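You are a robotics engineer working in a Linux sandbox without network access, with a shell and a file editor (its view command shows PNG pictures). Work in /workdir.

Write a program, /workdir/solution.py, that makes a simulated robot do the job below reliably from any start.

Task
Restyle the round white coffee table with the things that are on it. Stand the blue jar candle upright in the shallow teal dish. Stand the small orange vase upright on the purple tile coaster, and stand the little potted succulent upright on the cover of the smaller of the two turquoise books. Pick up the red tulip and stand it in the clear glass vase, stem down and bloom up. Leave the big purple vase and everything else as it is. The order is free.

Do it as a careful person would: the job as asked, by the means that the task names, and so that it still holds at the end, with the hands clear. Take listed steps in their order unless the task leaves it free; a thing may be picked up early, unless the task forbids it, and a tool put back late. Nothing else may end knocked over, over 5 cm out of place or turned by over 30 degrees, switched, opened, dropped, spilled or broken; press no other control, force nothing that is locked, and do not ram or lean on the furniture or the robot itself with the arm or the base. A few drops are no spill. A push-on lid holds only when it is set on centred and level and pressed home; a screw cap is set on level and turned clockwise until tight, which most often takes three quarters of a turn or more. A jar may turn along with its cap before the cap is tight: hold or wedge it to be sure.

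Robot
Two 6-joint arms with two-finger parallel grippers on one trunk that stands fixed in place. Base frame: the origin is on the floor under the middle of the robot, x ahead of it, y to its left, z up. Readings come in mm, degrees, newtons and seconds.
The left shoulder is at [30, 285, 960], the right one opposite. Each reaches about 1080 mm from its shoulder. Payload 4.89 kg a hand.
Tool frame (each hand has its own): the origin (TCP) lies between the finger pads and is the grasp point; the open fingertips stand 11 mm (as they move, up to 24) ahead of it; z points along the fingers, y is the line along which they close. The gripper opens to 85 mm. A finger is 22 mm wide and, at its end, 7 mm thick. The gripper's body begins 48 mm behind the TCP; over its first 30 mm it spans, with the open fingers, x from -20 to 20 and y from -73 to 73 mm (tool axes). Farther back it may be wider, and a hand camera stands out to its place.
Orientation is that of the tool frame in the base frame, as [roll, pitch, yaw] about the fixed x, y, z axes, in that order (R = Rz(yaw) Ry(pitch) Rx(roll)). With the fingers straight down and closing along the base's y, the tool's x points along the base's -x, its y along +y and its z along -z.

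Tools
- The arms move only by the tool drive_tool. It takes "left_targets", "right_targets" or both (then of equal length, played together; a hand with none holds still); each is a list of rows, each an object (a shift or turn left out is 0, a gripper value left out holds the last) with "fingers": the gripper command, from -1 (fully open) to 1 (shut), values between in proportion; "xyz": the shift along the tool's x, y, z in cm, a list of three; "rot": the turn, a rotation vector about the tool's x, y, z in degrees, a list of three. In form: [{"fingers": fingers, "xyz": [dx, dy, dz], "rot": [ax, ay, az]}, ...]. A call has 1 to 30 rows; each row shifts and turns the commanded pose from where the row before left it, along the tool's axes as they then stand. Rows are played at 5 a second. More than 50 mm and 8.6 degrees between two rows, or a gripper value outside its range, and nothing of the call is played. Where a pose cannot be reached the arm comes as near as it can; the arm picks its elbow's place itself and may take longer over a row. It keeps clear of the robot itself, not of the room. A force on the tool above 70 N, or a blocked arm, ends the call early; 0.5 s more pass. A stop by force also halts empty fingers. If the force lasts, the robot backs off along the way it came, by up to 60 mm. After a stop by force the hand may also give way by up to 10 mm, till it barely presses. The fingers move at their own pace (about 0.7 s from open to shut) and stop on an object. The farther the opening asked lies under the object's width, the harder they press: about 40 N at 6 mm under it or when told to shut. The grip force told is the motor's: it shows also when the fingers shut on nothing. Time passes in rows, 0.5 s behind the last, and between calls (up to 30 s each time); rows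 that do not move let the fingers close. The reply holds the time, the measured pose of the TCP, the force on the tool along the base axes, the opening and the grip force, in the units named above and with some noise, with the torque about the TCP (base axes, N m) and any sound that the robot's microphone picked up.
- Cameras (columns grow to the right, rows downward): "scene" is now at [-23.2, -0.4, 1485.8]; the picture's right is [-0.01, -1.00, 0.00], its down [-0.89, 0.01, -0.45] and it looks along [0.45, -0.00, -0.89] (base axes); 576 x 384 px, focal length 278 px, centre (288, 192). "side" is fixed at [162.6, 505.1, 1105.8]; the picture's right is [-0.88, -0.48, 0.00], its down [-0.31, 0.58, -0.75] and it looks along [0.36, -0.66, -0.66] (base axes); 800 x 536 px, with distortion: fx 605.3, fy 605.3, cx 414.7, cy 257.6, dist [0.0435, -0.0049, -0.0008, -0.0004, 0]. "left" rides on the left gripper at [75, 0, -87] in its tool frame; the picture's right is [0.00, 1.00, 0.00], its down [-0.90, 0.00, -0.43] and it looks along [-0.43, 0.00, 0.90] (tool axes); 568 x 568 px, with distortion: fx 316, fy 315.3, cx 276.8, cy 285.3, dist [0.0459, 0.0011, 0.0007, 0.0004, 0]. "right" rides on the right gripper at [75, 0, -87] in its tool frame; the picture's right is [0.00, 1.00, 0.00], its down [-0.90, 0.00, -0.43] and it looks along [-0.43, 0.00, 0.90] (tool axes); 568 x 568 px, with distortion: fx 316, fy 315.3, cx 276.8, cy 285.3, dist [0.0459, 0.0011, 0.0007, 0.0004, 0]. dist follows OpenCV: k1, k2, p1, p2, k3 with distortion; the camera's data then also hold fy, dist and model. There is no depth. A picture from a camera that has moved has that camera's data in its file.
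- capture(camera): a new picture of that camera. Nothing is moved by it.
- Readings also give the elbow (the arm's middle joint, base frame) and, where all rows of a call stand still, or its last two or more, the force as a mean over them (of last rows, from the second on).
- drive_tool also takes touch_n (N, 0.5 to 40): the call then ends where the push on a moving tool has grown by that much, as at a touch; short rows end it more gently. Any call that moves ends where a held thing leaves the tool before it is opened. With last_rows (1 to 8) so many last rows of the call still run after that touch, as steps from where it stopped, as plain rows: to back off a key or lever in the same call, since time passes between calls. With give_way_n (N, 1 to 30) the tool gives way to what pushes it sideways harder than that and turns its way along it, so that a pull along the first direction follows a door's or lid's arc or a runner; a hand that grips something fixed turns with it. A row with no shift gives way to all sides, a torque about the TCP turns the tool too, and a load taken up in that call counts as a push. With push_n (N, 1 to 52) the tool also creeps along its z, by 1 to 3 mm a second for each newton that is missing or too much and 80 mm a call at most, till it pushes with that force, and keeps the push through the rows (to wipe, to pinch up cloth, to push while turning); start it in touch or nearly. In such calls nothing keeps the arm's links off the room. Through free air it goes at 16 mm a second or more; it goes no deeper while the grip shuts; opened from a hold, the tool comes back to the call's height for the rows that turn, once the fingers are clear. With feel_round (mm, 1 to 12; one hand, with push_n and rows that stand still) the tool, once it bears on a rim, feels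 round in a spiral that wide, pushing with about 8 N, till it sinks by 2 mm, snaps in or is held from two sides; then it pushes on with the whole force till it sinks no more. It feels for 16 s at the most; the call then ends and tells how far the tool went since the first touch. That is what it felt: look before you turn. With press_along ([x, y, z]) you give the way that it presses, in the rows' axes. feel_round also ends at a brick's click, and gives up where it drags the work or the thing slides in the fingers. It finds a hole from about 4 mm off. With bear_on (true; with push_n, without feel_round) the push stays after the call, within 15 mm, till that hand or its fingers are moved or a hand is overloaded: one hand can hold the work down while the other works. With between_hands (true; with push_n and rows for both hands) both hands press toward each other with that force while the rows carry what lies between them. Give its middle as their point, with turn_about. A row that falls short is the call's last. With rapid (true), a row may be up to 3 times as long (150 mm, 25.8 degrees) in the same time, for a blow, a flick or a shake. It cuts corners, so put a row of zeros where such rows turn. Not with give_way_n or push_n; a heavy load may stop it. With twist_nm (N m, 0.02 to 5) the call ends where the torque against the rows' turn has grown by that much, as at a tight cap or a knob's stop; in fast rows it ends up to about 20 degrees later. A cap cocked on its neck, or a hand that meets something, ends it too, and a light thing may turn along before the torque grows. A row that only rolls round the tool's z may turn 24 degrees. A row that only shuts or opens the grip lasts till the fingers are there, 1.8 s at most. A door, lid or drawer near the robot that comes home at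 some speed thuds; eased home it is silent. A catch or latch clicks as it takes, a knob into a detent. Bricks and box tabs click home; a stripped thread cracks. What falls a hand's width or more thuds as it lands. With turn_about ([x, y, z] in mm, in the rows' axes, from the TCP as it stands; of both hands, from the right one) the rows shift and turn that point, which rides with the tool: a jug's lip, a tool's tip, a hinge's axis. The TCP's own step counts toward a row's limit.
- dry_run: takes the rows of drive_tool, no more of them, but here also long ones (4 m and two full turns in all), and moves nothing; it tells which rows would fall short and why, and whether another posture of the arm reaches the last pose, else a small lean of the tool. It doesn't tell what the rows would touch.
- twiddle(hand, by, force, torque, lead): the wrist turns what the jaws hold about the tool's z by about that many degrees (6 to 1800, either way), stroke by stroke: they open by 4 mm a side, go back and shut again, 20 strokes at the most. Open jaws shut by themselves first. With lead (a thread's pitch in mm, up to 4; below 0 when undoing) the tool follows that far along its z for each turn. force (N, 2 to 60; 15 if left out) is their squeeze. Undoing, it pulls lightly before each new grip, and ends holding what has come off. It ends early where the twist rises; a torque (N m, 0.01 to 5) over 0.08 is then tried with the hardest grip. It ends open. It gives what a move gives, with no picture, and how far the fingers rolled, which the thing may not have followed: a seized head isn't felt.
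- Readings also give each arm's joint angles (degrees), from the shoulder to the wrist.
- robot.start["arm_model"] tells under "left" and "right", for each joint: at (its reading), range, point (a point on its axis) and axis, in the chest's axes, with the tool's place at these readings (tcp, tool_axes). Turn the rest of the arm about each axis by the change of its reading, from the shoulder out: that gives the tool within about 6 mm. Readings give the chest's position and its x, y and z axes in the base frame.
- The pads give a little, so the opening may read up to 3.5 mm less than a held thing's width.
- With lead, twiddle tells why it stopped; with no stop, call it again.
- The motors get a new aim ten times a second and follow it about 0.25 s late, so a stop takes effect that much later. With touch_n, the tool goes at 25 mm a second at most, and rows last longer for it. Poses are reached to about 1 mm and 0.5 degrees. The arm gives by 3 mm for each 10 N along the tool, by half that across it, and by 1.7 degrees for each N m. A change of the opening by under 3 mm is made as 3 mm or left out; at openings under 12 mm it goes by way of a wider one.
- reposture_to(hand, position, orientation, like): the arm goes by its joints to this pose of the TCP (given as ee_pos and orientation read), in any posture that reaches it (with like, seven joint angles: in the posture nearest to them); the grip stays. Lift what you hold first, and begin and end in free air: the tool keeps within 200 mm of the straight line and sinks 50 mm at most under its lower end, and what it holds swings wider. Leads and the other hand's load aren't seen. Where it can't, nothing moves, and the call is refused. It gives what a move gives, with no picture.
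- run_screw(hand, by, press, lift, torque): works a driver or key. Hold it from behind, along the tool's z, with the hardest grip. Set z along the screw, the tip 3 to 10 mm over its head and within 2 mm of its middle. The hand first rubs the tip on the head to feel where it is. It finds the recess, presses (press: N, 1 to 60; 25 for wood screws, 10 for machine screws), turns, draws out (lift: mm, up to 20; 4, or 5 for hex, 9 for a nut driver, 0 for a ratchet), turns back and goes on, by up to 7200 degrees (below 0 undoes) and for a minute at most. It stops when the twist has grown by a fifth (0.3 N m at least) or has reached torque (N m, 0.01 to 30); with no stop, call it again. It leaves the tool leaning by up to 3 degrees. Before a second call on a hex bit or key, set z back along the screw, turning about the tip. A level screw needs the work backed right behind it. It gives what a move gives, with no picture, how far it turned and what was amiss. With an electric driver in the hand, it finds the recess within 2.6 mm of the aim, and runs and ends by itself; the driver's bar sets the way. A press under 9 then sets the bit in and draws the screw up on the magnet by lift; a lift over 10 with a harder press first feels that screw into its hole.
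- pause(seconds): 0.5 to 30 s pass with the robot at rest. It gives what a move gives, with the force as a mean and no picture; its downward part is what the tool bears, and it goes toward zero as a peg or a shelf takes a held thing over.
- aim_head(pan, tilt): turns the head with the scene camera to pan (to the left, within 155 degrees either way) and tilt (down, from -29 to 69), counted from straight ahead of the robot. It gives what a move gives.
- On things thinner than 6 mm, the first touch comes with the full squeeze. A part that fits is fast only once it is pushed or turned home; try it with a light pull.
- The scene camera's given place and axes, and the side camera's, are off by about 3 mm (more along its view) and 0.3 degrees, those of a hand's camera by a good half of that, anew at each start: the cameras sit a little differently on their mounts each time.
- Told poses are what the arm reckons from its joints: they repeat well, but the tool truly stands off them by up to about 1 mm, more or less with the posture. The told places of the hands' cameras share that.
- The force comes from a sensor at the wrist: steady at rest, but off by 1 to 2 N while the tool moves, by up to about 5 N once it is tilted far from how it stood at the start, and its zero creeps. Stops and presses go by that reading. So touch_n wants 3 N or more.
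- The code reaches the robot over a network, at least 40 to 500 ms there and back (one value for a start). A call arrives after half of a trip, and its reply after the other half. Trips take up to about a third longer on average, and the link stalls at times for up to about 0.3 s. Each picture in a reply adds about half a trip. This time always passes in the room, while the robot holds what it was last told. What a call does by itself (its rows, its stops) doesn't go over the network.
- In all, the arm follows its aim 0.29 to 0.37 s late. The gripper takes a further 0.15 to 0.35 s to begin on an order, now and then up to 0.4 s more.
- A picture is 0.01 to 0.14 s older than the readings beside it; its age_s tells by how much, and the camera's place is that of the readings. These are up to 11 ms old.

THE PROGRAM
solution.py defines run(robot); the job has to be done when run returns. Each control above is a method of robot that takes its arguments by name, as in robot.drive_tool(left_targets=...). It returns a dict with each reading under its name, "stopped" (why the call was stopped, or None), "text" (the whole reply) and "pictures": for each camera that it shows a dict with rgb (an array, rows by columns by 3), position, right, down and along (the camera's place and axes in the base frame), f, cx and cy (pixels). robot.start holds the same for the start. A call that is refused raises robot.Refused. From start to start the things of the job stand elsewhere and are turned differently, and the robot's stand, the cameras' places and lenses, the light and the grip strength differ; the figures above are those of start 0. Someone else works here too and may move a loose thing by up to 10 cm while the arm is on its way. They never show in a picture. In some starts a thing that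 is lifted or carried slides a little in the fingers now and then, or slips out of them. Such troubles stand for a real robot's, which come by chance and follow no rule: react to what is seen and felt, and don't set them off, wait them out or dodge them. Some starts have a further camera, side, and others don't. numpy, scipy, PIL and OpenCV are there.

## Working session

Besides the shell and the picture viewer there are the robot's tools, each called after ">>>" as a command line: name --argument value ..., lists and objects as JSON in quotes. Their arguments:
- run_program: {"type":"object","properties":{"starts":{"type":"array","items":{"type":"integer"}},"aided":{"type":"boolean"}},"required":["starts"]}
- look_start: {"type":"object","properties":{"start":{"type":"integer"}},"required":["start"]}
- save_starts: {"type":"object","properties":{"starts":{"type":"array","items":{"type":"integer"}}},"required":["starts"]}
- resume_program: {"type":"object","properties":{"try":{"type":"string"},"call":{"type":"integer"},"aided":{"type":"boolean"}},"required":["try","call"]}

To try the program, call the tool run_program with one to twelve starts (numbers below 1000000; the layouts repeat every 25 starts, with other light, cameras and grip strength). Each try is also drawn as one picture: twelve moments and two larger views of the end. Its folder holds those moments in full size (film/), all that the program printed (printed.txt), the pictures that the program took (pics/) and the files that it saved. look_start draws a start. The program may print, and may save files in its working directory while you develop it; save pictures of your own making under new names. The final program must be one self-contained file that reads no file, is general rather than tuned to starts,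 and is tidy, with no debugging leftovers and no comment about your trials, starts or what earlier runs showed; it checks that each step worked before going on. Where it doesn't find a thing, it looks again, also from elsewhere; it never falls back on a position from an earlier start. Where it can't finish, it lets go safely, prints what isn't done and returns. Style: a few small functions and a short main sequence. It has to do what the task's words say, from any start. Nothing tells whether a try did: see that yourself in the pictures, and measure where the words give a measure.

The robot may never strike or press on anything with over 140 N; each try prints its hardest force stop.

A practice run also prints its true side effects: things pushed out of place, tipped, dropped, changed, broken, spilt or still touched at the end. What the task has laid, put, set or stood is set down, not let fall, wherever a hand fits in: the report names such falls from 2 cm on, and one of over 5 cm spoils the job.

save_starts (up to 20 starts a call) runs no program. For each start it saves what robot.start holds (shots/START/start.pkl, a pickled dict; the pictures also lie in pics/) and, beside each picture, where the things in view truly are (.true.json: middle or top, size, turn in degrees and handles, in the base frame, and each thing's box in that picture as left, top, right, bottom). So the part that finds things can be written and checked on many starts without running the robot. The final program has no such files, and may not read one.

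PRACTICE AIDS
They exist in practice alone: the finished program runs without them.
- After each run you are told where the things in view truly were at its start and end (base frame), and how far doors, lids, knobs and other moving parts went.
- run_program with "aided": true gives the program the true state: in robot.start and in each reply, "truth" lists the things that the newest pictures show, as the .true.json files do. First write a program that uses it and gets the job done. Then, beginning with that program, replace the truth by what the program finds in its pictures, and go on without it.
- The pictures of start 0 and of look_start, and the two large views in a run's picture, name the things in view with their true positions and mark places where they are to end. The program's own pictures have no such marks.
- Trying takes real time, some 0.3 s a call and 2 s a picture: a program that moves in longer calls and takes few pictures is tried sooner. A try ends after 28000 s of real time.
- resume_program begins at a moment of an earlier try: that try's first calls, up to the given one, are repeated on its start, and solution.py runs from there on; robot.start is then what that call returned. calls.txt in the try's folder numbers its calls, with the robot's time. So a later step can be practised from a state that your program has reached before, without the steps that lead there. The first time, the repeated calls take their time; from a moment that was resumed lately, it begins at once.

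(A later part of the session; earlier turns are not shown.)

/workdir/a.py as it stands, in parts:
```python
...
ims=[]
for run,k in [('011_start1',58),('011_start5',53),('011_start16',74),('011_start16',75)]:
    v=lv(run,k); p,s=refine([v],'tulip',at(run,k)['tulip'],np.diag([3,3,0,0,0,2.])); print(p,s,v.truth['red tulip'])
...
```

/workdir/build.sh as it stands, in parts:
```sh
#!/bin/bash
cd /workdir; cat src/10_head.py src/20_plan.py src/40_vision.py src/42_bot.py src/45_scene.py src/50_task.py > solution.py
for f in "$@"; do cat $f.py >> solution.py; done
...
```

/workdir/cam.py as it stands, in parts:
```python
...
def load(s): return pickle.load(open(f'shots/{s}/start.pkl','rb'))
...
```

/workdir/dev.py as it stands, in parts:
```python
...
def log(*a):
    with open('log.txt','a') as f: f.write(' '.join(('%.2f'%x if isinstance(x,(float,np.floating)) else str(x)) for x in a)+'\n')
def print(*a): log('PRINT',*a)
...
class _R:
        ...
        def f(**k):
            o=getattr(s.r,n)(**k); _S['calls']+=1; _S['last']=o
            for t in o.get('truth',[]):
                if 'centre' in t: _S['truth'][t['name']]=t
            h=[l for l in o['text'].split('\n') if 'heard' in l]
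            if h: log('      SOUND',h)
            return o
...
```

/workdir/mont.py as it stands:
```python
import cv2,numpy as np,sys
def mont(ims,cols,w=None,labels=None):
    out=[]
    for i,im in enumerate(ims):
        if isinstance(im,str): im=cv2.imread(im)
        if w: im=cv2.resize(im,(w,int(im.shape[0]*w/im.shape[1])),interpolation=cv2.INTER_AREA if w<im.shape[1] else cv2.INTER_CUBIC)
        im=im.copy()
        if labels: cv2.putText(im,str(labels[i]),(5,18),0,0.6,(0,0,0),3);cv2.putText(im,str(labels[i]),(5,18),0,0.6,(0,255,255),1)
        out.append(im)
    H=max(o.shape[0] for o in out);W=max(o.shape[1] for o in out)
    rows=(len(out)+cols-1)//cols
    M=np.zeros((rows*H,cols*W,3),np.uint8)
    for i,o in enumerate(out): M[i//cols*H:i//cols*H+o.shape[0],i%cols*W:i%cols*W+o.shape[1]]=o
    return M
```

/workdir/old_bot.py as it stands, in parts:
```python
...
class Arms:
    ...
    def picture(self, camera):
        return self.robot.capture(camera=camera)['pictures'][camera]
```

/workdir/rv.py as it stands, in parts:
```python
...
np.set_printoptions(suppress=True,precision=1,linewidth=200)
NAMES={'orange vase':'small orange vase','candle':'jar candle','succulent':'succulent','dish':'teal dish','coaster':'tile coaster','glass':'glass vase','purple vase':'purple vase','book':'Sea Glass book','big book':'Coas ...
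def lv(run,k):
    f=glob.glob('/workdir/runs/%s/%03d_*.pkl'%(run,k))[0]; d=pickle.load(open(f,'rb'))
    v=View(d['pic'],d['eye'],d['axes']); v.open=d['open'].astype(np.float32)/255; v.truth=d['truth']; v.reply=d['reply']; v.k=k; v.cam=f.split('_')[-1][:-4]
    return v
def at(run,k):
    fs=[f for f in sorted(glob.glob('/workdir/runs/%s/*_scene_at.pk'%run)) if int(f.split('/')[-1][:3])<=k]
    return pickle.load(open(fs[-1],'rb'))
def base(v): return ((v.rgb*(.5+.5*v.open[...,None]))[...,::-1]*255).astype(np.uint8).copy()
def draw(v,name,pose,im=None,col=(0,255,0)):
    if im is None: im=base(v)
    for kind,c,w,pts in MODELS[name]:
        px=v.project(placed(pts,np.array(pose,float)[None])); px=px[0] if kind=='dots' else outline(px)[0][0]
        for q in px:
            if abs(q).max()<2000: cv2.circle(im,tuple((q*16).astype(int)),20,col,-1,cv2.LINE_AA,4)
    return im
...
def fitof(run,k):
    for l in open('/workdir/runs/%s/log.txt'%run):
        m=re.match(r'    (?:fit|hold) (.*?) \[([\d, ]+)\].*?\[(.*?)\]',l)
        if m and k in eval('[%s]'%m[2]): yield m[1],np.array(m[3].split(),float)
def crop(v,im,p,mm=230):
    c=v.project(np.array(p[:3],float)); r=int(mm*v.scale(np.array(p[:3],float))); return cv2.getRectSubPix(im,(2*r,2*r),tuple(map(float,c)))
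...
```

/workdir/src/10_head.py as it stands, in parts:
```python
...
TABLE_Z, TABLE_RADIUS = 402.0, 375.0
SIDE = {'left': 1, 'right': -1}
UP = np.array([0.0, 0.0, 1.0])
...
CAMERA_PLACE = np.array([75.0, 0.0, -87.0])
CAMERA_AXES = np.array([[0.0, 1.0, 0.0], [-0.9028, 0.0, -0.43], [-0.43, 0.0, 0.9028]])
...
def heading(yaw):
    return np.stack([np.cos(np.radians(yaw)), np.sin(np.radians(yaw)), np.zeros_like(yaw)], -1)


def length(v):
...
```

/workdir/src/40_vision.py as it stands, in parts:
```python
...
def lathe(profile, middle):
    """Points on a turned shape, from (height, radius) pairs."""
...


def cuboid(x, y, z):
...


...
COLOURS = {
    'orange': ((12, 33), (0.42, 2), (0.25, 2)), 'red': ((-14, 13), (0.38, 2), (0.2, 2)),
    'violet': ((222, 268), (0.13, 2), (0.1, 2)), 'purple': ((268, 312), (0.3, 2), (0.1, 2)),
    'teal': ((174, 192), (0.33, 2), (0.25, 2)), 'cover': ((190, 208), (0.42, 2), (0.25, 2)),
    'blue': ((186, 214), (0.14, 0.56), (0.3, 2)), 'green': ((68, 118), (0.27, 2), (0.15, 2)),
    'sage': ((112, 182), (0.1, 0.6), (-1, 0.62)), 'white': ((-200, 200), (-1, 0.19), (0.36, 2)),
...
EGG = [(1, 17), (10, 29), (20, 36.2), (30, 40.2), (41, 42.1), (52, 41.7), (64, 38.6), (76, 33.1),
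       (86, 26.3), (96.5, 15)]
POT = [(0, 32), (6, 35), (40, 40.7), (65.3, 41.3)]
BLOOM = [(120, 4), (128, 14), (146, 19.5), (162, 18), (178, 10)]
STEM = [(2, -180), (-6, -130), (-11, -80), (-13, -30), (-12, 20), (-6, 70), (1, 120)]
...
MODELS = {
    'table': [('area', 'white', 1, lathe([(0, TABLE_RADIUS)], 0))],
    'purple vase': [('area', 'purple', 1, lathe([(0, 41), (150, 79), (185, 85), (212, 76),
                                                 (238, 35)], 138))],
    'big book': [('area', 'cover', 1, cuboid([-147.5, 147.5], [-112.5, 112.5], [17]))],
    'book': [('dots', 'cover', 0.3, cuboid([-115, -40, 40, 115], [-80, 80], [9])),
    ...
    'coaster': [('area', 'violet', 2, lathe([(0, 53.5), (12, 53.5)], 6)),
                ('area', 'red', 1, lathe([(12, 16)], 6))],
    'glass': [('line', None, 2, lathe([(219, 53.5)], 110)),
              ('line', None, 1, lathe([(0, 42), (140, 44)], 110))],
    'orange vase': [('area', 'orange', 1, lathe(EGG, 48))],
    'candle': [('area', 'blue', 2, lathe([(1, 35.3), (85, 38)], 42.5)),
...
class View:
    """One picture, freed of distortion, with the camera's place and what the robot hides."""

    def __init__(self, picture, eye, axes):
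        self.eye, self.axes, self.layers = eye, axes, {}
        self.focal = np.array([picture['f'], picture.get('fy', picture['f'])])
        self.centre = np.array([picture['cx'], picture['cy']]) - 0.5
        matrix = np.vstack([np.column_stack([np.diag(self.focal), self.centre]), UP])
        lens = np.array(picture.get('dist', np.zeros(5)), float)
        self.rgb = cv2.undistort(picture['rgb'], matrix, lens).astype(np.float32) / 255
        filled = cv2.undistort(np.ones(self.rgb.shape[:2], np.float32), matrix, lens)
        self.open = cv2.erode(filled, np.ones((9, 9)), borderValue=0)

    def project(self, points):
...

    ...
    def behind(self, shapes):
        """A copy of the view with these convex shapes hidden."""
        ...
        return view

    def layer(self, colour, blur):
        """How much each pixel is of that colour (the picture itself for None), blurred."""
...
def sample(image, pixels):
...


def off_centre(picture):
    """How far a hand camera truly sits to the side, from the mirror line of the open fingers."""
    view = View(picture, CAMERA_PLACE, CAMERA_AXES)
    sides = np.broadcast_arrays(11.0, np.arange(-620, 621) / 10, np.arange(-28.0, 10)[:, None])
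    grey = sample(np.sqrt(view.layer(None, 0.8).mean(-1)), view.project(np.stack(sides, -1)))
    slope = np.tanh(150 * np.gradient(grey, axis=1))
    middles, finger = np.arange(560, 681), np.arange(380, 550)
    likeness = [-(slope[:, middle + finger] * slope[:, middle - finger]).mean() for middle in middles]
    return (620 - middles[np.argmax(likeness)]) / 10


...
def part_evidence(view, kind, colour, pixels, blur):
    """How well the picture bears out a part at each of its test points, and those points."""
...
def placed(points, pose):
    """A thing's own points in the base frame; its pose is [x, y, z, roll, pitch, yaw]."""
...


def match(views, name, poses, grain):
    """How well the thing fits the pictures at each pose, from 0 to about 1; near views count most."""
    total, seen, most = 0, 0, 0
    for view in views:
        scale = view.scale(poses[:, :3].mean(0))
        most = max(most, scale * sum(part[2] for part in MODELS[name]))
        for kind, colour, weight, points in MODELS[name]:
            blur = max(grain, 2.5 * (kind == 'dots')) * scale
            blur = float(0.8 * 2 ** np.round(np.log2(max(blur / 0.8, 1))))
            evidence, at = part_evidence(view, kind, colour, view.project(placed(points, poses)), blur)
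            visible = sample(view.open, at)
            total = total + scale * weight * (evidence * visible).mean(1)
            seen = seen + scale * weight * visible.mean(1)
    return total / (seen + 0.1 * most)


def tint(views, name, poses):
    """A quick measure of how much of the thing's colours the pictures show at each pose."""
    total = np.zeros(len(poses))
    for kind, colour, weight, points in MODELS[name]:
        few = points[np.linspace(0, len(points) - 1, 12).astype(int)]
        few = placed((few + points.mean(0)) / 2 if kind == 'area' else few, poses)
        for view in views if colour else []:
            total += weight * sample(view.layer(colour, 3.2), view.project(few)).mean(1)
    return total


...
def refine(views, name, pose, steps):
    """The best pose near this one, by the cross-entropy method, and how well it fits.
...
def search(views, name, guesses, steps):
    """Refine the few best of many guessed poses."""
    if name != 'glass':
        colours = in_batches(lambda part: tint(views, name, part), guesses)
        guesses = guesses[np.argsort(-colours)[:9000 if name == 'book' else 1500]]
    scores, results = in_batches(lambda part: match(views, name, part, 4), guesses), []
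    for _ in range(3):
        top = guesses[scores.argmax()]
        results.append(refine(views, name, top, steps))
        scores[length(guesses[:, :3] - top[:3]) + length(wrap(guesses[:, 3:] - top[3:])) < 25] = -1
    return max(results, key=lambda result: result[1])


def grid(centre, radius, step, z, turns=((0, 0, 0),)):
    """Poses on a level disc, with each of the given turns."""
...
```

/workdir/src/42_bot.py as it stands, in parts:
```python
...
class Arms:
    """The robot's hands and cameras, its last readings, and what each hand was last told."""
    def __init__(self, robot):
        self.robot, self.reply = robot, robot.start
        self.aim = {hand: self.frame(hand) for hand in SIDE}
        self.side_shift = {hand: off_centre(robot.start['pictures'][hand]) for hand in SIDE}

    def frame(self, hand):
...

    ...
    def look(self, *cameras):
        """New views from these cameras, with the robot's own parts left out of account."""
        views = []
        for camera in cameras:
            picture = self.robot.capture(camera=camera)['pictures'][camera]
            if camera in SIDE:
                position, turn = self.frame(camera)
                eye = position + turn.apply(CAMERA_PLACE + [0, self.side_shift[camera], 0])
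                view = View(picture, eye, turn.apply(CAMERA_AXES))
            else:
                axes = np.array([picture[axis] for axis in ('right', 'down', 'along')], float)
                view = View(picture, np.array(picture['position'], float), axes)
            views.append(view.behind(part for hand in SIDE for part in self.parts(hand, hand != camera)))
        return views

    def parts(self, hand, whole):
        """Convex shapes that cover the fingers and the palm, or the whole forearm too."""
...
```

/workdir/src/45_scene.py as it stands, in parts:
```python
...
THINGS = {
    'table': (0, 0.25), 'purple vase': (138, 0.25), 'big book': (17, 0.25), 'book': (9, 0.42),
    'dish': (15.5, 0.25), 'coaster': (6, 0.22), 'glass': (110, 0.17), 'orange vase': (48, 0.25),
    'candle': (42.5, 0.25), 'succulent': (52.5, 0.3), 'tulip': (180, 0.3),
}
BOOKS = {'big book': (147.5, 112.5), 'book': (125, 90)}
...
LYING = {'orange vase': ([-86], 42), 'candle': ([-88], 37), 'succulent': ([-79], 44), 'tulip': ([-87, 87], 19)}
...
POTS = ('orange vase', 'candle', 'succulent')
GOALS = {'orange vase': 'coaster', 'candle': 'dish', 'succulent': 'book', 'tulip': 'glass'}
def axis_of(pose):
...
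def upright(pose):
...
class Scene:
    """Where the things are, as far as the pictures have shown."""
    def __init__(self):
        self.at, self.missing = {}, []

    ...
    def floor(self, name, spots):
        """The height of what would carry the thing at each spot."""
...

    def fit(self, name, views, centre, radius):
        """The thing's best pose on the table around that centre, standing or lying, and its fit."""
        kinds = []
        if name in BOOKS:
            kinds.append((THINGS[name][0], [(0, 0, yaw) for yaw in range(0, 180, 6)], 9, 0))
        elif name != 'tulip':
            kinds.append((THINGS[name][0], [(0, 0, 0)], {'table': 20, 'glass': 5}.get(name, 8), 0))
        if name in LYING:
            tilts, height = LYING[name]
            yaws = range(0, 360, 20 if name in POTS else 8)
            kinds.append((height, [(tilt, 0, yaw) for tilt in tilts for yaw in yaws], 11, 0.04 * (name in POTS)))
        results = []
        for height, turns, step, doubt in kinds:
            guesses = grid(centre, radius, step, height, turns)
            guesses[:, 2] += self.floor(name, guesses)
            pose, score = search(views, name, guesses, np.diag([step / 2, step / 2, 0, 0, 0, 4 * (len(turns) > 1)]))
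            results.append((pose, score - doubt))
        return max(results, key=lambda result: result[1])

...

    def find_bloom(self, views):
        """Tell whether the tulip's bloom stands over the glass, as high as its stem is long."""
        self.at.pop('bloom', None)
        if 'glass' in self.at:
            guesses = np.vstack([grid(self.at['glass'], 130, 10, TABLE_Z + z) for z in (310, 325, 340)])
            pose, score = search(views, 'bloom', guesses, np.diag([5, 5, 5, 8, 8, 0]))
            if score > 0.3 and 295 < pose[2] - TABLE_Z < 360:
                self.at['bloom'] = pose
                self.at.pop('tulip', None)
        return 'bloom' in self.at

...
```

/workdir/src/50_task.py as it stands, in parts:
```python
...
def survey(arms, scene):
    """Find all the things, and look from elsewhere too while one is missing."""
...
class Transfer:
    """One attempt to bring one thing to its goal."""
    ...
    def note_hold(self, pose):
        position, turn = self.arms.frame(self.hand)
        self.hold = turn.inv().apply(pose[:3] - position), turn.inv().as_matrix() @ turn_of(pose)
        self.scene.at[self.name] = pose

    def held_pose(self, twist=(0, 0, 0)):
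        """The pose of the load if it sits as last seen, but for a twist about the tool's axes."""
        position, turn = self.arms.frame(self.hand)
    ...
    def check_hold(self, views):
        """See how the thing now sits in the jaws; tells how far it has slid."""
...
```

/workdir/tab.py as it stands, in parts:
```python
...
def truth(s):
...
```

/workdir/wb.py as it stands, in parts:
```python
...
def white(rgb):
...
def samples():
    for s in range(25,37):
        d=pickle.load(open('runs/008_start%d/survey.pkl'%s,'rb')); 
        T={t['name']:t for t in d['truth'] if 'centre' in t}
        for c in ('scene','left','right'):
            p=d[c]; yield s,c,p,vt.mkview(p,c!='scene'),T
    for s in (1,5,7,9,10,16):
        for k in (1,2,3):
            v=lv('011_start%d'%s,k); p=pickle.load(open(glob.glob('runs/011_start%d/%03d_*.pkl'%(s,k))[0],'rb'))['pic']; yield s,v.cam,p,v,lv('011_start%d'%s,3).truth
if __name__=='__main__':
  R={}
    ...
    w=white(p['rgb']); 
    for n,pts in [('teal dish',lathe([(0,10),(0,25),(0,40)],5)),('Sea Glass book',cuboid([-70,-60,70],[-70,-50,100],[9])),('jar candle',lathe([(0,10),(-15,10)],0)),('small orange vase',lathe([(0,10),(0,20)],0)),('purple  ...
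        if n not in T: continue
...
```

View /workdir/v/a.png

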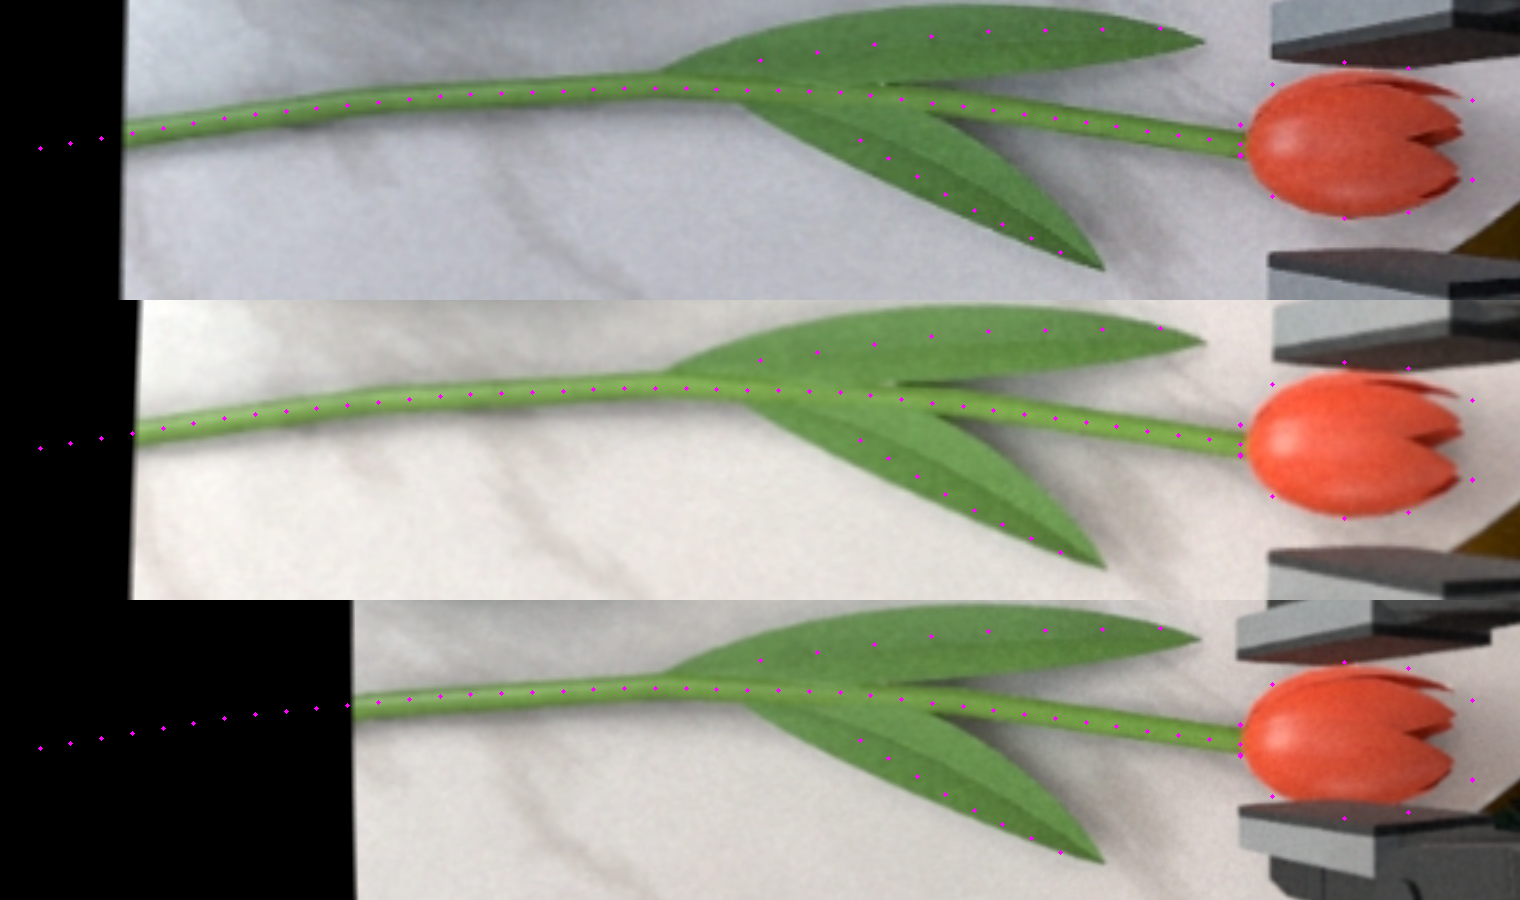

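```bash
cd /workdir && python3 - <<'E'
p='src/40_vision.py'; s=open(p).read()
s=s.replace("BLOOM = [(120, 4), (128, 14), (146, 19.5), (162, 18), (178, 10)]","BLOOM = [(121, 4), (128, 13), (146, 18), (162, 16.5), (174, 11)]")
s=s.replace("'cover': ((190, 208)","'cover': ((189, 208)").replace("'blue': ((186, 214)","'blue': ((184, 212)")
s=s.replace("def __init__(self, picture, eye, axes):","def __init__(self, picture, eye, axes, white=1.0):")
s=s.replace("self.rgb = cv2.undistort(picture['rgb'], matrix, lens).astype(np.float32) / 255","self.rgb = (cv2.undistort(picture['rgb'], matrix, lens) / (255 * white)).astype(np.float32)")
s=s.replace('''def off_centre(''','''def colour_cast(picture):
    """The tint that a camera gives to white things, such as the table."""
    pixels = picture['rgb'].reshape(-1, 3).astype(float)
    top = pixels.max(1)
    pixels = np.vstack([pixels[(90 < top) & (top < 250) & (pixels.min(1) > 0.72 * top)], np.ones(3)])
    return np.median(pixels / pixels.mean(1, keepdims=True), 0)


def off_centre(''')
old=s[s.index('def match('):s.index('def tint(')]
new='''def match(views, name, poses, grain):
    """How well the thing fits the pictures at each pose, from 0 to about 1.

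    A view counts the more the larger it shows the thing, up to a limit.
    """
    scales = [view.scale(poses[:, :3].mean(0)) for view in views]
    trusts = np.minimum(scales, 100 / max(length(part[3]).max() for part in MODELS[name]))
    score = 0
    for kind, colour, weight, points in MODELS[name]:
        points, total, seen = placed(points, poses), 0, 0.1 * trusts.max()
        for view, scale, trust in zip(views, scales, trusts):
            blur = max(grain, 2.5 * (kind == 'dots')) * scale
            blur = float(0.8 * 2 ** np.round(np.log2(max(blur / 0.8, 1))))
            evidence, pixels = part_evidence(view, kind, colour, view.project(points), blur)
            visible = trust * sample(view.open, pixels)
            total, seen = total + (evidence * visible).mean(1), seen + visible.mean(1)
        score = score + weight * total / seen
    return score / sum(part[2] for part in MODELS[name])


'''
s=s.replace(old,new)
s=s.replace("('area', 'red', 1, lathe([(12, 16)], 6))","('area', 'red', 0.5, lathe([(12, 16)], 6))")
open(p,'w').write(s)

p='src/42_bot.py'; s=open(p).read()
s=s.replace("self.robot, self.reply = robot, robot.start","self.robot, self.reply, self.white = robot, robot.start, {}")
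old=s[s.index("            if camera in SIDE:"):s.index("        return views")]
new='''            if camera in SIDE:
                position, turn = self.frame(camera)
                eye = position + turn.apply(CAMERA_PLACE + [0, self.side_shift[camera], 0])
                axes = turn.apply(CAMERA_AXES)
            else:
                eye = np.array(picture['position'], float)
                axes = np.array([picture[axis] for axis in ('right', 'down', 'along')], float)
            view = View(picture, eye, axes, self.white.setdefault(camera, colour_cast(picture)))
            views.append(view.behind(part for hand in SIDE for part in self.parts(hand, hand != camera)))
'''
s=s.replace(old,new)
open(p,'w').write(s)

p='src/45_scene.py'; s=open(p).read()
old=s[s.index('    def fit(self'):s.index('    def find_bloom(')]
new='''    def fit(self, name, views, centre, radius, lying):
        """The thing's best pose around that centre, standing or lying, and how well it fits."""
        height, turns, step = THINGS[name][0], [(0, 0, 0)], {'table': 20, 'glass': 5}.get(name, 8)
        if name in BOOKS:
            turns, step = [(0, 0, yaw) for yaw in range(0, 180, 6)], 9
        elif lying:
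            (tilts, height), step = LYING[name], 11
            turns = [(tilt, 0, yaw) for tilt in tilts for yaw in range(0, 360, 20 if name in POTS else 8)]
        guesses = grid(centre, radius, step, height, turns)
        guesses[:, 2] += self.floor(name, guesses)
        return search(views, name, guesses, np.diag([step / 2, step / 2, 0, 0, 0, 4 * (len(turns) > 1)]))

    def find(self, name, views, anywhere=False):
        """Look for the thing at and near its last place, or anywhere; tells whether it is seen.

        It counts as moved or tipped only if that fits the pictures clearly better.
        """
        last, results = self.at.get(name), []
        regions = [(self.at['table'], TABLE_RADIUS - 25)] if anywhere and 'table' in self.at else []
        stances = [name == 'tulip'] + [True] * (name in POTS)
        if name == 'table':
            regions = [((700, 0), 450)]
        elif name == 'book' and 'big book' in self.at:
            regions = [(self.at['big book'], 110)]
        if last is not None:
            views = [view.behind(self.in_front(name, view)) for view in views]
            regions.insert(0, (last, 125))
            stances = stances if anywhere else [not upright(last)]
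        if last is not None and name not in self.lifted:
            pose, score = refine(views, name, last, np.diag([2, 2, 0, 0, 0, name in BOOKS or not upright(last)]))
            results.append((score + 0.05, score, pose))
        for centre, radius in regions:
            for lying in stances:
                pose, score = self.fit(name, views, centre, radius, lying)
                results.append((score - 0.04 * (lying and name in POTS), score, pose))
            _, score, pose = max(results, key=lambda result: result[0])
            if score > THINGS[name][1]:
                self.at[name] = pose
                self.lifted.discard(name)
                return True
        return False

    def in_front(self, name, view):
        """Convex shapes that cover the things between the camera and that thing."""
        shapes, reach = [], length(self.at[name][:3] - view.eye) + 20
        for other in {*GOALS, 'purple vase'} & set(self.at) - {name}:
            if length(self.at[other][:3] - view.eye) < reach:
                for kind, _, _, points in MODELS[other]:
                    points = placed(points, self.at[other])
                    shapes += list(points[:, None] + cuboid(*[[-7, 7]] * 3)) if kind == 'dots' else [points]
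        return shapes

'''
s=s.replace(old,new)
s=s.replace("self.at, self.missing = {}, []","self.at, self.missing, self.lifted = {}, [], set()")
open(p,'w').write(s)
p='src/50_task.py'; s=open(p).read()
s=s.replace("""        self.scene.at[self.name] = pose

    def held_pose""","""        self.scene.at[self.name] = pose
        self.scene.lifted.add(self.name)

    def held_pose""")
open(p,'w').write(s)
p='rv.py'; s=open(p).read()
s=s.replace("v=View(d['pic'],d['eye'],d['axes']);","cam=f.split('_')[-1][:-4]; f0=sorted(glob.glob('/workdir/runs/%s/*_%s.pkl'%(run,cam)))[0]\n    v=View(d['pic'],d['eye'],d['axes'],colour_cast(pickle.load(open(f0,'rb'))['pic']));")
open(p,'w').write(s)
E
cat > rg.py <<'E'
# replay finds of logged runs with prior = truth + noise (mode 0) or moved (mode 1)
from rv import *
mode=int(sys.argv[1]); runs=[r.split('/')[-1] for a in sys.argv[2:] for r in sorted(glob.glob('runs/'+a))]
rng=np.random.default_rng(1); R={}
for run in runs:
    held=None
    for l in open('runs/%s/log.txt'%run):
        if l.startswith('SURVEY'): held=None
        m=re.match(r'    (fit|hold) (.*?) \[([\d, ]+)\].*?\[(.*?)\]',l)
        if not m: continue
        name=m[2]; ks=eval('[%s]'%m[3]); p=np.array(m[4].split(),float)
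        if m[1]=='hold': held=(name,p,ks,'BIG' in l and name=='tulip' and length(np.array(re.search(r'err \[(.*?)\]',l)[1].split(),float))>20); continue
        if len(ks)>1 and (held is None or held[2]!=ks or held[3]): continue
        if name not in NAMES: continue
        V=[lv(run,k) for k in ks]; T=V[-1].truth; sc=Scene(); sc.at=at(run,ks[0])
        for n in POTS+('book','big book'):
            if NAMES[n] in T and (n in POTS or ks[0]<4): sc.at[n][:3]=T[NAMES[n]]['centre']
        sc.at['book'][:3]=T[NAMES['book']]['centre']; sc.at['book'][5]=86
        if NAMES['big book'] in T: sc.at['big book'][:3]=T[NAMES['big book']]['centre']; sc.at['big book'][5]=92
        if len(ks)>1: sc.at[held[0]]=held[1]
        true=np.array(T[NAMES[name]]['centre'],float); sc.at[name][:3]=true
        if name=='tulip': sc.at[name][3:]=[-87,0,T['red tulip']['yaw']-90]
        a=rng.uniform(0,360); sc.at[name][:3]+=heading(np.array(a))*(rng.uniform(50,95) if mode else 4)
        ok=sc.find(name,V); e=length(sc.at[name][:2]-true[:2]); s=match([v.behind(sc.in_front(name,v)) for v in V],name,sc.at[name][None],.7)[0]
        low=len(ks)>1 and V[0].reply[('left' if V[0].reply['left_grasp_force']>5 else 'right')+'_ee_pos'][2]<true[2]+(250 if name=='glass' else 80)
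        R.setdefault(name+' low'*low,[]).append((ok,e,s))
        if not ok or e>10: print(run,ks,name,'low'*low,ok,'e%.0f s%.2f'%(e,s),end=' | ')
print()
for n,a in R.items():
    a=np.array(a); g=a[a[:,0]>0]; print(n,len(a),'found',len(g),'err',np.percentile(g[:,1],[50,90,100]),'score',(100*np.percentile(g[:,2],[0,10,50])).round())
E
(timeout 550 python3 rg.py 0 '011_*' > /tmp/a0 2>&1 & timeout 550 python3 rg.py 1 '011_*' > /tmp/a1 2>&1; wait); cat /tmp/a0 /tmp/a1
```

```text
Traceback (most recent call last):
  File "/workdir/rg.py", line 26, in <module>
    R.setdefault(name+' low'*low,[]).append((ok,e,s))
                      ~~~~~~^~~~
TypeError: can't multiply sequence by non-int of type 'numpy.bool'
Traceback (most recent call last):
  File "/workdir/rg.py", line 26, in <module>
    R.setdefault(name+' low'*low,[]).append((ok,e,s))
                      ~~~~~~^~~~
TypeError: can't multiply sequence by non-int of type 'numpy.bool'
```

```bash
cd /workdir && sed -i "s/^        low=\(.*\)$/        low=bool(\1)/" rg.py && (timeout 570 python3 rg.py 0 '011_*' > /tmp/a0 2>&1 & timeout 570 python3 rg.py 1 '011_*' > /tmp/a1 2>&1; wait); cat /tmp/a0 /tmp/a1 | sed 's/011_start/s/g'
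```

```text
orange vase 45 found 45 err [1.8 5.9 8.7] score [48. 51. 59.]
coaster 6 found 6 err [1.2 2.5 3.7] score [44. 44. 46.]
coaster low 6 found 6 err [4.1 6.7 7. ] score [25. 26. 28.]
candle 27 found 27 err [1.2 2.6 4.2] score [40. 46. 57.]
dish 8 found 8 err [0.9 2.1 2.8] score [64. 69. 72.]
dish low 6 found 6 err [1.7 3.4 3.9] score [54. 55. 59.]
succulent 24 found 24 err [1.  3.4 5.1] score [40. 41. 46.]
book 9 found 9 err [2.4 3.2 4.5] score [55. 56. 57.]
book low 5 found 5 err [2.3 2.8 3.1] score [55. 55. 56.]
tulip 67 found 67 err [2.  3.7 4.4] score [53. 54. 57.]
glass 8 found 8 err [1.6 3.1 3.7] score [17. 21. 25.]
glass low 5 found 5 err [2.5 4.  4.4] score [19. 19. 20.]
s10 [81, 82, 83] glass  False e78 s0.03 | s10 [84, 85, 86] glass low False e65 s-0.03 | s16 [81, 82, 83] glass  False e88 s0.01 | s9 [6] orange vase  True e25 s0.49 | s9 [12] orange vase  True e15 s0.53 | s9 [18] orange vase  True e19 s0.51 | s9 [27] orange vase  True e13 s0.54 | s9 [33] orange vase  True e15 s0.53 | 
orange vase 45 found 45 err [ 2.8 11.4 24.6] score [49. 52. 59.]
coaster 6 found 6 err [1.9 2.8 3.7] score [45. 46. 48.]
coaster low 6 found 6 err [3.3 5.8 6.4] score [25. 26. 29.]
candle 27 found 27 err [1.6 2.4 3.6] score [42. 47. 55.]
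dish 8 found 8 err [0.9 2.1 2.7] score [61. 62. 70.]
dish low 6 found 6 err [1.7 3.6 4.2] score [53. 54. 59.]
succulent 24 found 24 err [1.5 4.3 5.1] score [35. 41. 46.]
book 9 found 9 err [2.5 3.3 3.7] score [56. 57. 58.]
book low 5 found 5 err [2.5 4.7 5.6] score [55. 56. 56.]
tulip 67 found 67 err [2.  3.6 4.4] score [54. 54. 57.]
glass 8 found 6 err [1.4 2.4 2.8] score [21. 22. 28.]
glass low 5 found 4 err [2.7 4.1 4.4] score [19. 20. 21.]
```

```bash
cd /workdir && cat > sv.py <<'E'
# survey regression
from rv import *
class Fake:
    def __init__(s,d): s.d=d; s.start=dict(d['reply']); s.start['pictures']=d['start'] if 'left' in d['start'] else d['start']['pictures']
    def capture(s,camera): return {'pictures':{camera:s.d[camera]}}
def cases():
    for s in range(25,37):
        d=pickle.load(open('runs/008_start%d/survey.pkl'%s,'rb'))
        yield s,lambda d=d:(Arms(Fake(d)).look('scene','left','right'),{t['name']:t for t in d['truth'] if 'centre' in t})
    for r in sorted(glob.glob('runs/*/003_scene_at.pk')):
        run=r.split('/')[1]
        if run<'011': continue
        yield run,lambda run=run:([lv(run,k) for k in (1,2,3)],lv(run,3).truth)
if __name__=='__main__':
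  R={}
  for s,f in list(cases())[int(sys.argv[1])::2]:
    V,T=f(); sc=Scene()
    for n in THINGS:
        ok=sc.find(n,V,True)
        if not ok: print(s,n,'MISSING'); continue
        p=sc.at[n]; sco=match(V,n,p[None],.7)[0]; e=length(p[:3]-T[NAMES[n]]['centre']) if NAMES.get(n) in T else 0
        if e>9 or (n in POTS and not upright(p)): print(s,n,p,'e%.0f s%.2f'%(e,sco))
        R.setdefault(n,[]).append((e,sco))
  for n,a in R.items(): a=np.array(a); print(n,'err',np.percentile(a[:,0],[50,100]),'score',(100*np.percentile(a[:,1],[0,50])).round(),end=' | ')
  print()
E
(timeout 570 python3 sv.py 0 > /tmp/a0 2>&1 & timeout 570 python3 sv.py 1 > /tmp/a1 2>&1; wait); cat /tmp/a0 /tmp/a1
```

```text
33 big book [850.3  84.1 419.    0.    0.   91.6] e30 s0.36
table err [0. 0.] score [39. 42.] | purple vase err [2.9 7. ] score [45. 49.] | big book err [ 2.8 30.3] score [33. 40.] | book err [2.2 5. ] score [51. 55.] | dish err [1.8 4.7] score [68. 71.] | coaster err [1.7 6.2] score [46. 48.] | glass err [2.8 4.3] score [25. 28.] | orange vase err [2.8 4.6] score [52. 59.] | candle err [2.7 5.3] score [47. 55.] | succulent err [3.  5.1] score [51. 55.] | tulip err [5.5 6.7] score [45. 48.] | 
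28 tulip [403.5  22.2 421.  -87.    0.  180.4] e9 s0.46
34 big book [901.1 170.8 419.    0.    0.    1.7] e44 s0.31
011_start10 glass [ 562.4 -251.5  512.     0.     0.     0. ] e9 s0.27
table err [0. 0.] score [37. 42.] | purple vase err [4.9 7.2] score [46. 48.] | big book err [ 2.9 43.8] score [31. 41.] | book err [3.5 7.8] score [53. 54.] | dish err [2.5 4.6] score [68. 71.] | coaster err [3.4 6.6] score [44. 49.] | glass err [3.1 9.1] score [23. 27.] | orange vase err [4.  4.4] score [47. 55.] | candle err [3.8 5.3] score [46. 55.] | succulent err [3.2 5.1] score [51. 53.] | tulip err [4.  9.1] score [45. 47.] | 
```

```bash
cd /workdir && sed -i "s/9000 if name == 'book' else 1500/9000 if 'book' in name else 1500/" src/40_vision.py && cat > a.py <<'E'
from sv import *
for s,f in cases():
    if s in (33,34):
        V,T=f(); sc=Scene(); sc.find('table',V,True); sc.find('big book',V,True); print(s,sc.at['big book'],T[NAMES['big book']]['centre'])
rng=np.random.default_rng(0); ims=[]
for run in sorted(glob.glob('runs/011*')):
    run=run[5:]; o=[]
    for l in open('runs/%s/log.txt'%run):
        m=re.match(r'    fit orange vase \[(\d+)\]',l)
        if m:
            v=lv(run,int(m[1])); t=np.r_[v.truth['small orange vase']['centre'],0,0,0.]
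            p,s=refine([v],'orange vase',t+np.r_[rng.normal(size=2)*3,0,0,0,0],np.diag([2,2,0,0,0,0.])); e=p[:3]-t[:3]
            o.append('%s:%.0f/%.1f'%(m[1],e@np.cross(v.axes[0],UP),e@v.axes[0]))
            if length(e)>4.5 and len(ims)<4 and int(m[1])<8: ims.append(draw(v,'orange vase',p,draw(v,'orange vase',t),(0,0,255)))
    print(run,' '.join(o))
cv2.imwrite('v/a.png',mont(ims,2,568))
E
python3 a.py
```

```text
33 [814.4  83.  419.    0.    0.   92. ] [820.0, 84.0, 419.0]
34 [868.2 135.3 419.    0.    0.   92.1] [876.0, 135.0, 419.0]
011_start1 4:1/1.1 5:3/1.7 6:4/2.7 10:1/0.9 11:2/1.5 12:2/2.0
011_start10 4:4/2.2 5:5/2.0 6:6/2.8 15:4/2.8 16:5/2.9 17:7/3.5
011_start16 4:2/1.6 5:3/1.8 6:4/1.5
011_start5 4:6/1.0 5:8/1.7 6:8/2.1
011_start7 4:2/0.6 5:4/1.5 6:5/2.3 10:2/0.6 11:3/1.5 12:4/1.8
011_start9 4:0/0.4 5:1/1.1 6:1/0.8 10:0/0.5 11:1/1.4 12:2/0.9 16:0/0.6 17:1/1.0 18:1/0.8 25:-0/0.3 26:1/1.3 27:1/0.8 31:0/0.3 32:1/1.3 33:1/0.6 37:-1/0.4 38:-1/0.3 39:-2/0.3 47:-1/0.4 48:-2/0.6 49:-2/0.5
```

```bash
cd /workdir && cat > a.py <<'E'
from rv import *
ims=[];ls=[]
for run,k in [('011_start10',6),('011_start5',6),('011_start5',4),('011_start7',6)]:
    v=lv(run,k); t=np.r_[v.truth['small orange vase']['centre'],0,0,0.]
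    p,s=refine([v],'orange vase',t,np.diag([2,2,0,0,0,0.]))
    ims.append(crop(v,draw(v,'orange vase',p,draw(v,'orange vase',t),(0,0,255)),t,70)); ls.append(crop(v,cv2.cvtColor((v.layer('orange',0)*255).astype(np.uint8),cv2.COLOR_GRAY2BGR),t,70))
    print(list(fitof(run,k)),t,p)
cv2.imwrite('v/a.png',mont(ims+ls,4,400))
E
python3 a.py
```

```text
[('orange vase', array([806.7,  91.5, 502. ,   0. ,   0. ,   0. ]))] [800.  91. 502.   0.   0.   0.] [806.6  91.6 502.    0.    0.    0. ]
[('orange vase', array([858.6, 107.5, 502. ,   0. ,   0. ,   0. ]))] [850. 110. 502.   0.   0.   0.] [858.4 107.6 502.    0.    0.    0. ]
[('orange vase', array([855.5, 107.9, 502. ,   0. ,   0. ,   0. ]))] [850. 110. 502.   0.   0.   0.] [855.5 108.  502.    0.    0.    0. ]
[('orange vase', array([865.8,  93.9, 502. ,   0. ,   0. ,   0. ]))] [859.  95. 502.   0.   0.   0.] [864.6  94.4 502.    0.    0.    0. ]
```

View /workdir/v/a.png

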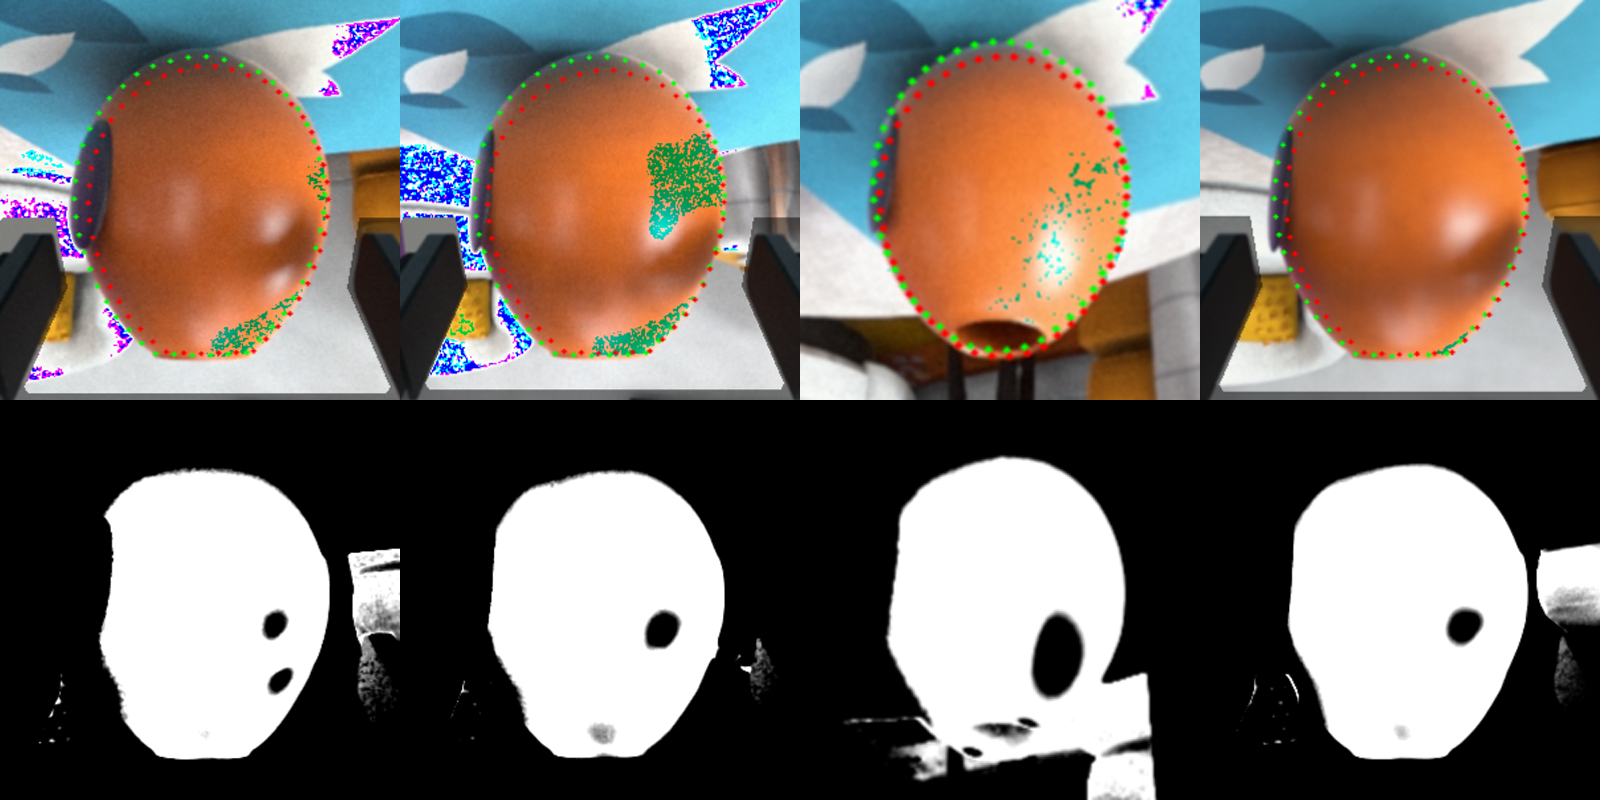

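```bash
cd /workdir && sed -i 's/def base(v): return ((v.rgb\*/def base(v): return ((np.clip(v.rgb,0,1)*/' rv.py && cat > tu.py <<'E'
from rv import *
def closeups(name):
    out=[]
    for run in sorted(glob.glob('runs/009*')+glob.glob('runs/01[1-9]*')):
        run=run[5:]; n=0; c=0
        if not glob.glob('runs/%s/log.txt'%run): continue
        for l in open('runs/%s/log.txt'%run):
            if l.startswith('CHOOSE'): n=0
            m=re.match(r'    fit %s \[(\d+)\]'%name,l)
            if m:
                n+=1
                if n in (2,3) and c<4: c+=1; v=lv(run,int(m[1])); out.append((v,np.r_[v.truth[NAMES[name]]['centre'],0,0,0.]))
    return out
def ev(name,C):
    rng=np.random.default_rng(0); E=[]
    for v,t in C:
        v.layers={k:x for k,x in v.layers.items() if k[0] is None}
        p,s=refine([v],name,t+np.r_[rng.normal(size=2)*3,0,0,0,0],np.diag([2,2,0,0,0,0.])); e=p[:3]-t[:3]
        E.append((e@np.cross(v.axes[0],UP),e@v.axes[0],s))
    E=np.array(E); return 'along %.1f+-%.1f max %.1f  lat %.1f+-%.1f max %.1f  s %.2f/%.2f'%(E[:,0].mean(),E[:,0].std(),abs(E[:,0]).max(),E[:,1].mean(),E[:,1].std(),abs(E[:,1]).max(),E[:,2].min(),np.median(E[:,2]))
if __name__=='__main__':
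    C=closeups('orange vase'); print(len(C))
    for sat,hue in [(.42,12),(.3,8),(.2,8),(.13,4)]:
        for w in (0,.5,1,2):
            COLOURS['orange']=((hue,33),(sat,2),(.18,2)); MODELS['orange vase']=[('area','orange',1,lathe(EGG,48))]+[('edge',None,w,lathe(EGG,48))]*(w>0)
            print(sat,hue,w,ev('orange vase',C))
    for n in ('candle','succulent'): print(n,ev(n,closeups(n)))
E
python3 tu.py
```

```text
28
0.42 12 0 along 3.4+-2.1 max 8.5  lat 1.7+-0.7 max 3.4  s 0.40/0.62
0.42 12 0.5 along 2.5+-1.8 max 7.9  lat 1.3+-0.7 max 2.7  s 0.41/0.59
0.42 12 1 along 1.8+-1.5 max 6.1  lat 1.1+-0.6 max 2.5  s 0.41/0.60
0.42 12 2 along 0.7+-1.5 max 5.4  lat 0.8+-0.5 max 2.3  s 0.42/0.60
0.3 8 0 along 1.1+-1.7 max 5.8  lat 1.4+-0.7 max 2.7  s 0.45/0.65
0.3 8 0.5 along 0.4+-1.4 max 4.5  lat 1.1+-0.6 max 2.4  s 0.46/0.63
0.3 8 1 along 0.0+-1.4 max 4.2  lat 0.9+-0.6 max 2.2  s 0.46/0.63
0.3 8 2 along -0.5+-1.4 max 3.8  lat 0.7+-0.5 max 2.0  s 0.46/0.62
0.2 8 0 along 0.3+-2.1 max 6.3  lat 1.4+-0.7 max 2.7  s 0.49/0.65
0.2 8 0.5 along -0.6+-1.4 max 3.3  lat 1.1+-0.6 max 2.4  s 0.52/0.63
0.2 8 1 along -0.9+-1.4 max 3.2  lat 0.9+-0.6 max 2.3  s 0.53/0.63
0.2 8 2 along -1.4+-1.3 max 3.6  lat 0.7+-0.5 max 2.0  s 0.54/0.63
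0.13 4 0 along -0.5+-2.1 max 4.9  lat 1.3+-0.7 max 2.7  s 0.53/0.63
0.13 4 0.5 along -1.4+-1.4 max 3.6  lat 1.0+-0.6 max 2.2  s 0.53/0.61
0.13 4 1 along -1.6+-1.3 max 3.6  lat 0.8+-0.5 max 2.0  s 0.54/0.62
0.13 4 2 along -2.0+-1.2 max 4.0  lat 0.6+-0.5 max 1.8  s 0.55/0.63
candle along 1.1+-1.7 max 4.2  lat 0.3+-0.4 max 1.1  s 0.40/0.58
succulent along -0.1+-2.3 max 5.6  lat -0.2+-0.4 max 1.0  s 0.34/0.49
```

```bash
cd /workdir && python3 - <<'E'
p='src/40_vision.py'; s=open(p).read()
s=s.replace("'orange': ((12, 33), (0.42, 2), (0.25, 2))","'orange': ((8, 33), (0.25, 2), (0.18, 2))")
s=s.replace("'orange vase': [('area', 'orange', 1, lathe(EGG, 48))],","'orange vase': [('area', 'orange', 1, lathe(EGG, 48)), ('edge', None, 1, lathe(EGG, 48))],")
open(p,'w').write(s)
p='src/45_scene.py'; s=open(p).read()
s=s.replace("'orange vase': (48, 0.25)","'orange vase': (48, 0.35)").replace("'candle': (42.5, 0.25)","'candle': (42.5, 0.3)")
open(p,'w').write(s)
E
cat > ih.py <<'E'
# replay in-hand fits
from rv import *
def mkarms(reply):
    a=Arms.__new__(Arms); a.reply=reply; return a
name=sys.argv[1]
for run in [r[5:] for a in sys.argv[2:] for r in sorted(glob.glob('runs/'+a))]:
    t=None; last=None; o=[]
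    for l in open('runs/%s/log.txt'%run):
        if l.startswith('CHOOSE'): hand=l.split('(')[0].split()[-1]; t=None
        m=re.match(r'    (fit|hold) %s \[([\d, ]+)\].*?\[(.*?)\]'%name,l)
        if not m: continue
        ks=eval('[%s]'%m[2]); p=np.array(m[3].split(),float)
        if m[1]=='fit': last=p,ks[0]; continue
        V=[lv(run,k) for k in ks]
        if t is None:
            sc=Scene(); sc.at=at(run,ks[0]); t=Transfer(mkarms(lv(run,last[1]+1).reply),sc,name,0); t.hand=hand; t.note_hold(last[0]); o.append('\n  ')
            if name in POTS: t.hold[0][1]=0
        t.arms.reply=V[0].reply; d=t.check_hold(V); q=sc.at[name]; T=V[-1].truth[NAMES[name]]
        s=match(V,name,q[None],.7)[0]
        if name=='tulip': o.append('%d:sl%.0f s%.2f end%s tilt%.0f/%d e%.0f'%(ks[0],d,s,(t.hold[0]-180*t.hold[1][:,2]).round().astype(int),np.degrees(np.arcsin(axis_of(q)[2])),T['tilt'],length(q[:3]-T['centre'])))
        else: o.append('%d:sl%.0f s%.2f e%s'%(ks[0],d,s,(q[:3]-T['centre']).round().astype(int)))
    print(run,' '.join(o))
E
python3 ih.py tulip '011_*' '010_*'
```

```text
011_start1 
   81:sl24 s0.44 end[193 -43 197] tilt-4/8 e20 84:sl15 s0.51 end[187 -45 225] tilt60/59 e23 87:sl18 s0.44 end[186 -40 207] tilt82/88 e9
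011_start10 
   78:sl16 s0.50 end[217 -45 171] tilt4/8 e4 81:sl10 s0.60 end[231 -44 170] tilt59/60 e4 84:sl5 s0.50 end[225 -43 171] tilt81/89 e2
011_start16 
   78:sl17 s0.42 end[225 -40 150] tilt-3/7 e10 81:sl3 s0.56 end[214 -36 171] tilt45/44 e11 84:sl25 s0.51 end[171 -29 222] tilt16/8 e36 
   92:sl18 s0.45 end[213 -40 172] tilt3/7 e12 95:sl4 s0.59 end[212 -37 178] tilt58/57 e15 98:sl4 s0.41 end[205 -30 182] tilt84/88 e16
011_start5 
   62:sl20 s0.45 end[212 -42 173] tilt4/8 e14 65:sl6 s0.57 end[220 -40 170] tilt59/59 e10 68:sl7 s0.42 end[211 -34 172] tilt83/88 e8 71:sl12 s0.51 end[223 -42 175] tilt34/35 e12 74:sl20 s0.46 end[210 -40 174] tilt-0/12 e26
011_start7 
   90:sl18 s0.48 end[220 -42 160] tilt1/7 e8 93:sl7 s0.55 end[210 -35 164] tilt62/60 e13 96:sl8 s0.43 end[213 -35 175] tilt83/88 e9 99:sl5 s0.55 end[220 -42 163] tilt34/34 e6 102:sl27 s0.44 end[206 -40 180] tilt0/7 e32 
   110:sl15 s0.47 end[220 -43 166] tilt4/7 e4 113:sl10 s0.55 end[211 -37 167] tilt60/59 e14 116:sl8 s0.50 end[221 -39 162] tilt26/26 e7 119:sl16 s0.45 end[204 -33 183] tilt5/8 e21 
   127:sl17 s0.53 end[240 -39 128] tilt3/7 e7 130:sl7 s0.52 end[234 -43 125] tilt60/61 e13 133:sl4 s0.51 end[237 -36 127] tilt83/89 e9
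011_start9 
   110:sl17 s0.44 end[218 -41 167] tilt2/7 e11 113:sl9 s0.57 end[225 -40 172] tilt60/59 e6 116:sl4 s0.42 end[220 -33 179] tilt84/89 e10
010_start2 
   47:sl17 s0.45 end[214 -40 170] tilt3/8 e12 50:sl7 s0.54 end[220 -39 169] tilt60/59 e6 53:sl3 s0.42 end[215 -36 172] tilt83/87 e8
```

```bash
cd /workdir && python3 - <<'E'
import numpy as np
a=np.radians(8); f=lambda x,u:(round((x+2)*np.cos(a)-(u-98)*np.sin(a)),round(98+(x+2)*np.sin(a)+(u-98)*np.cos(a)))
print([f(*p) for p in [(2, -180), (-6, -130), (-11, -80), (-13, -30), (-12, 20), (-6, 70), (1, 120)]],[f(*p) for p in [(-20, 0), (-27, 50), (-28, 100)]],[f(*p) for p in [(0, 25), (16, 50), (28, 75)]],[f(0,u) for u in (121,146,174)])
E
```

```text
[(43, -177), (28, -128), (16, -80), (7, -30), (1, 19), (0, 70), (0, 120)] [(-4, -2), (-18, 47), (-26, 96)] [(12, 26), (25, 53), (33, 79)] [(-1, 121), (-5, 146), (-9, 174)]
```

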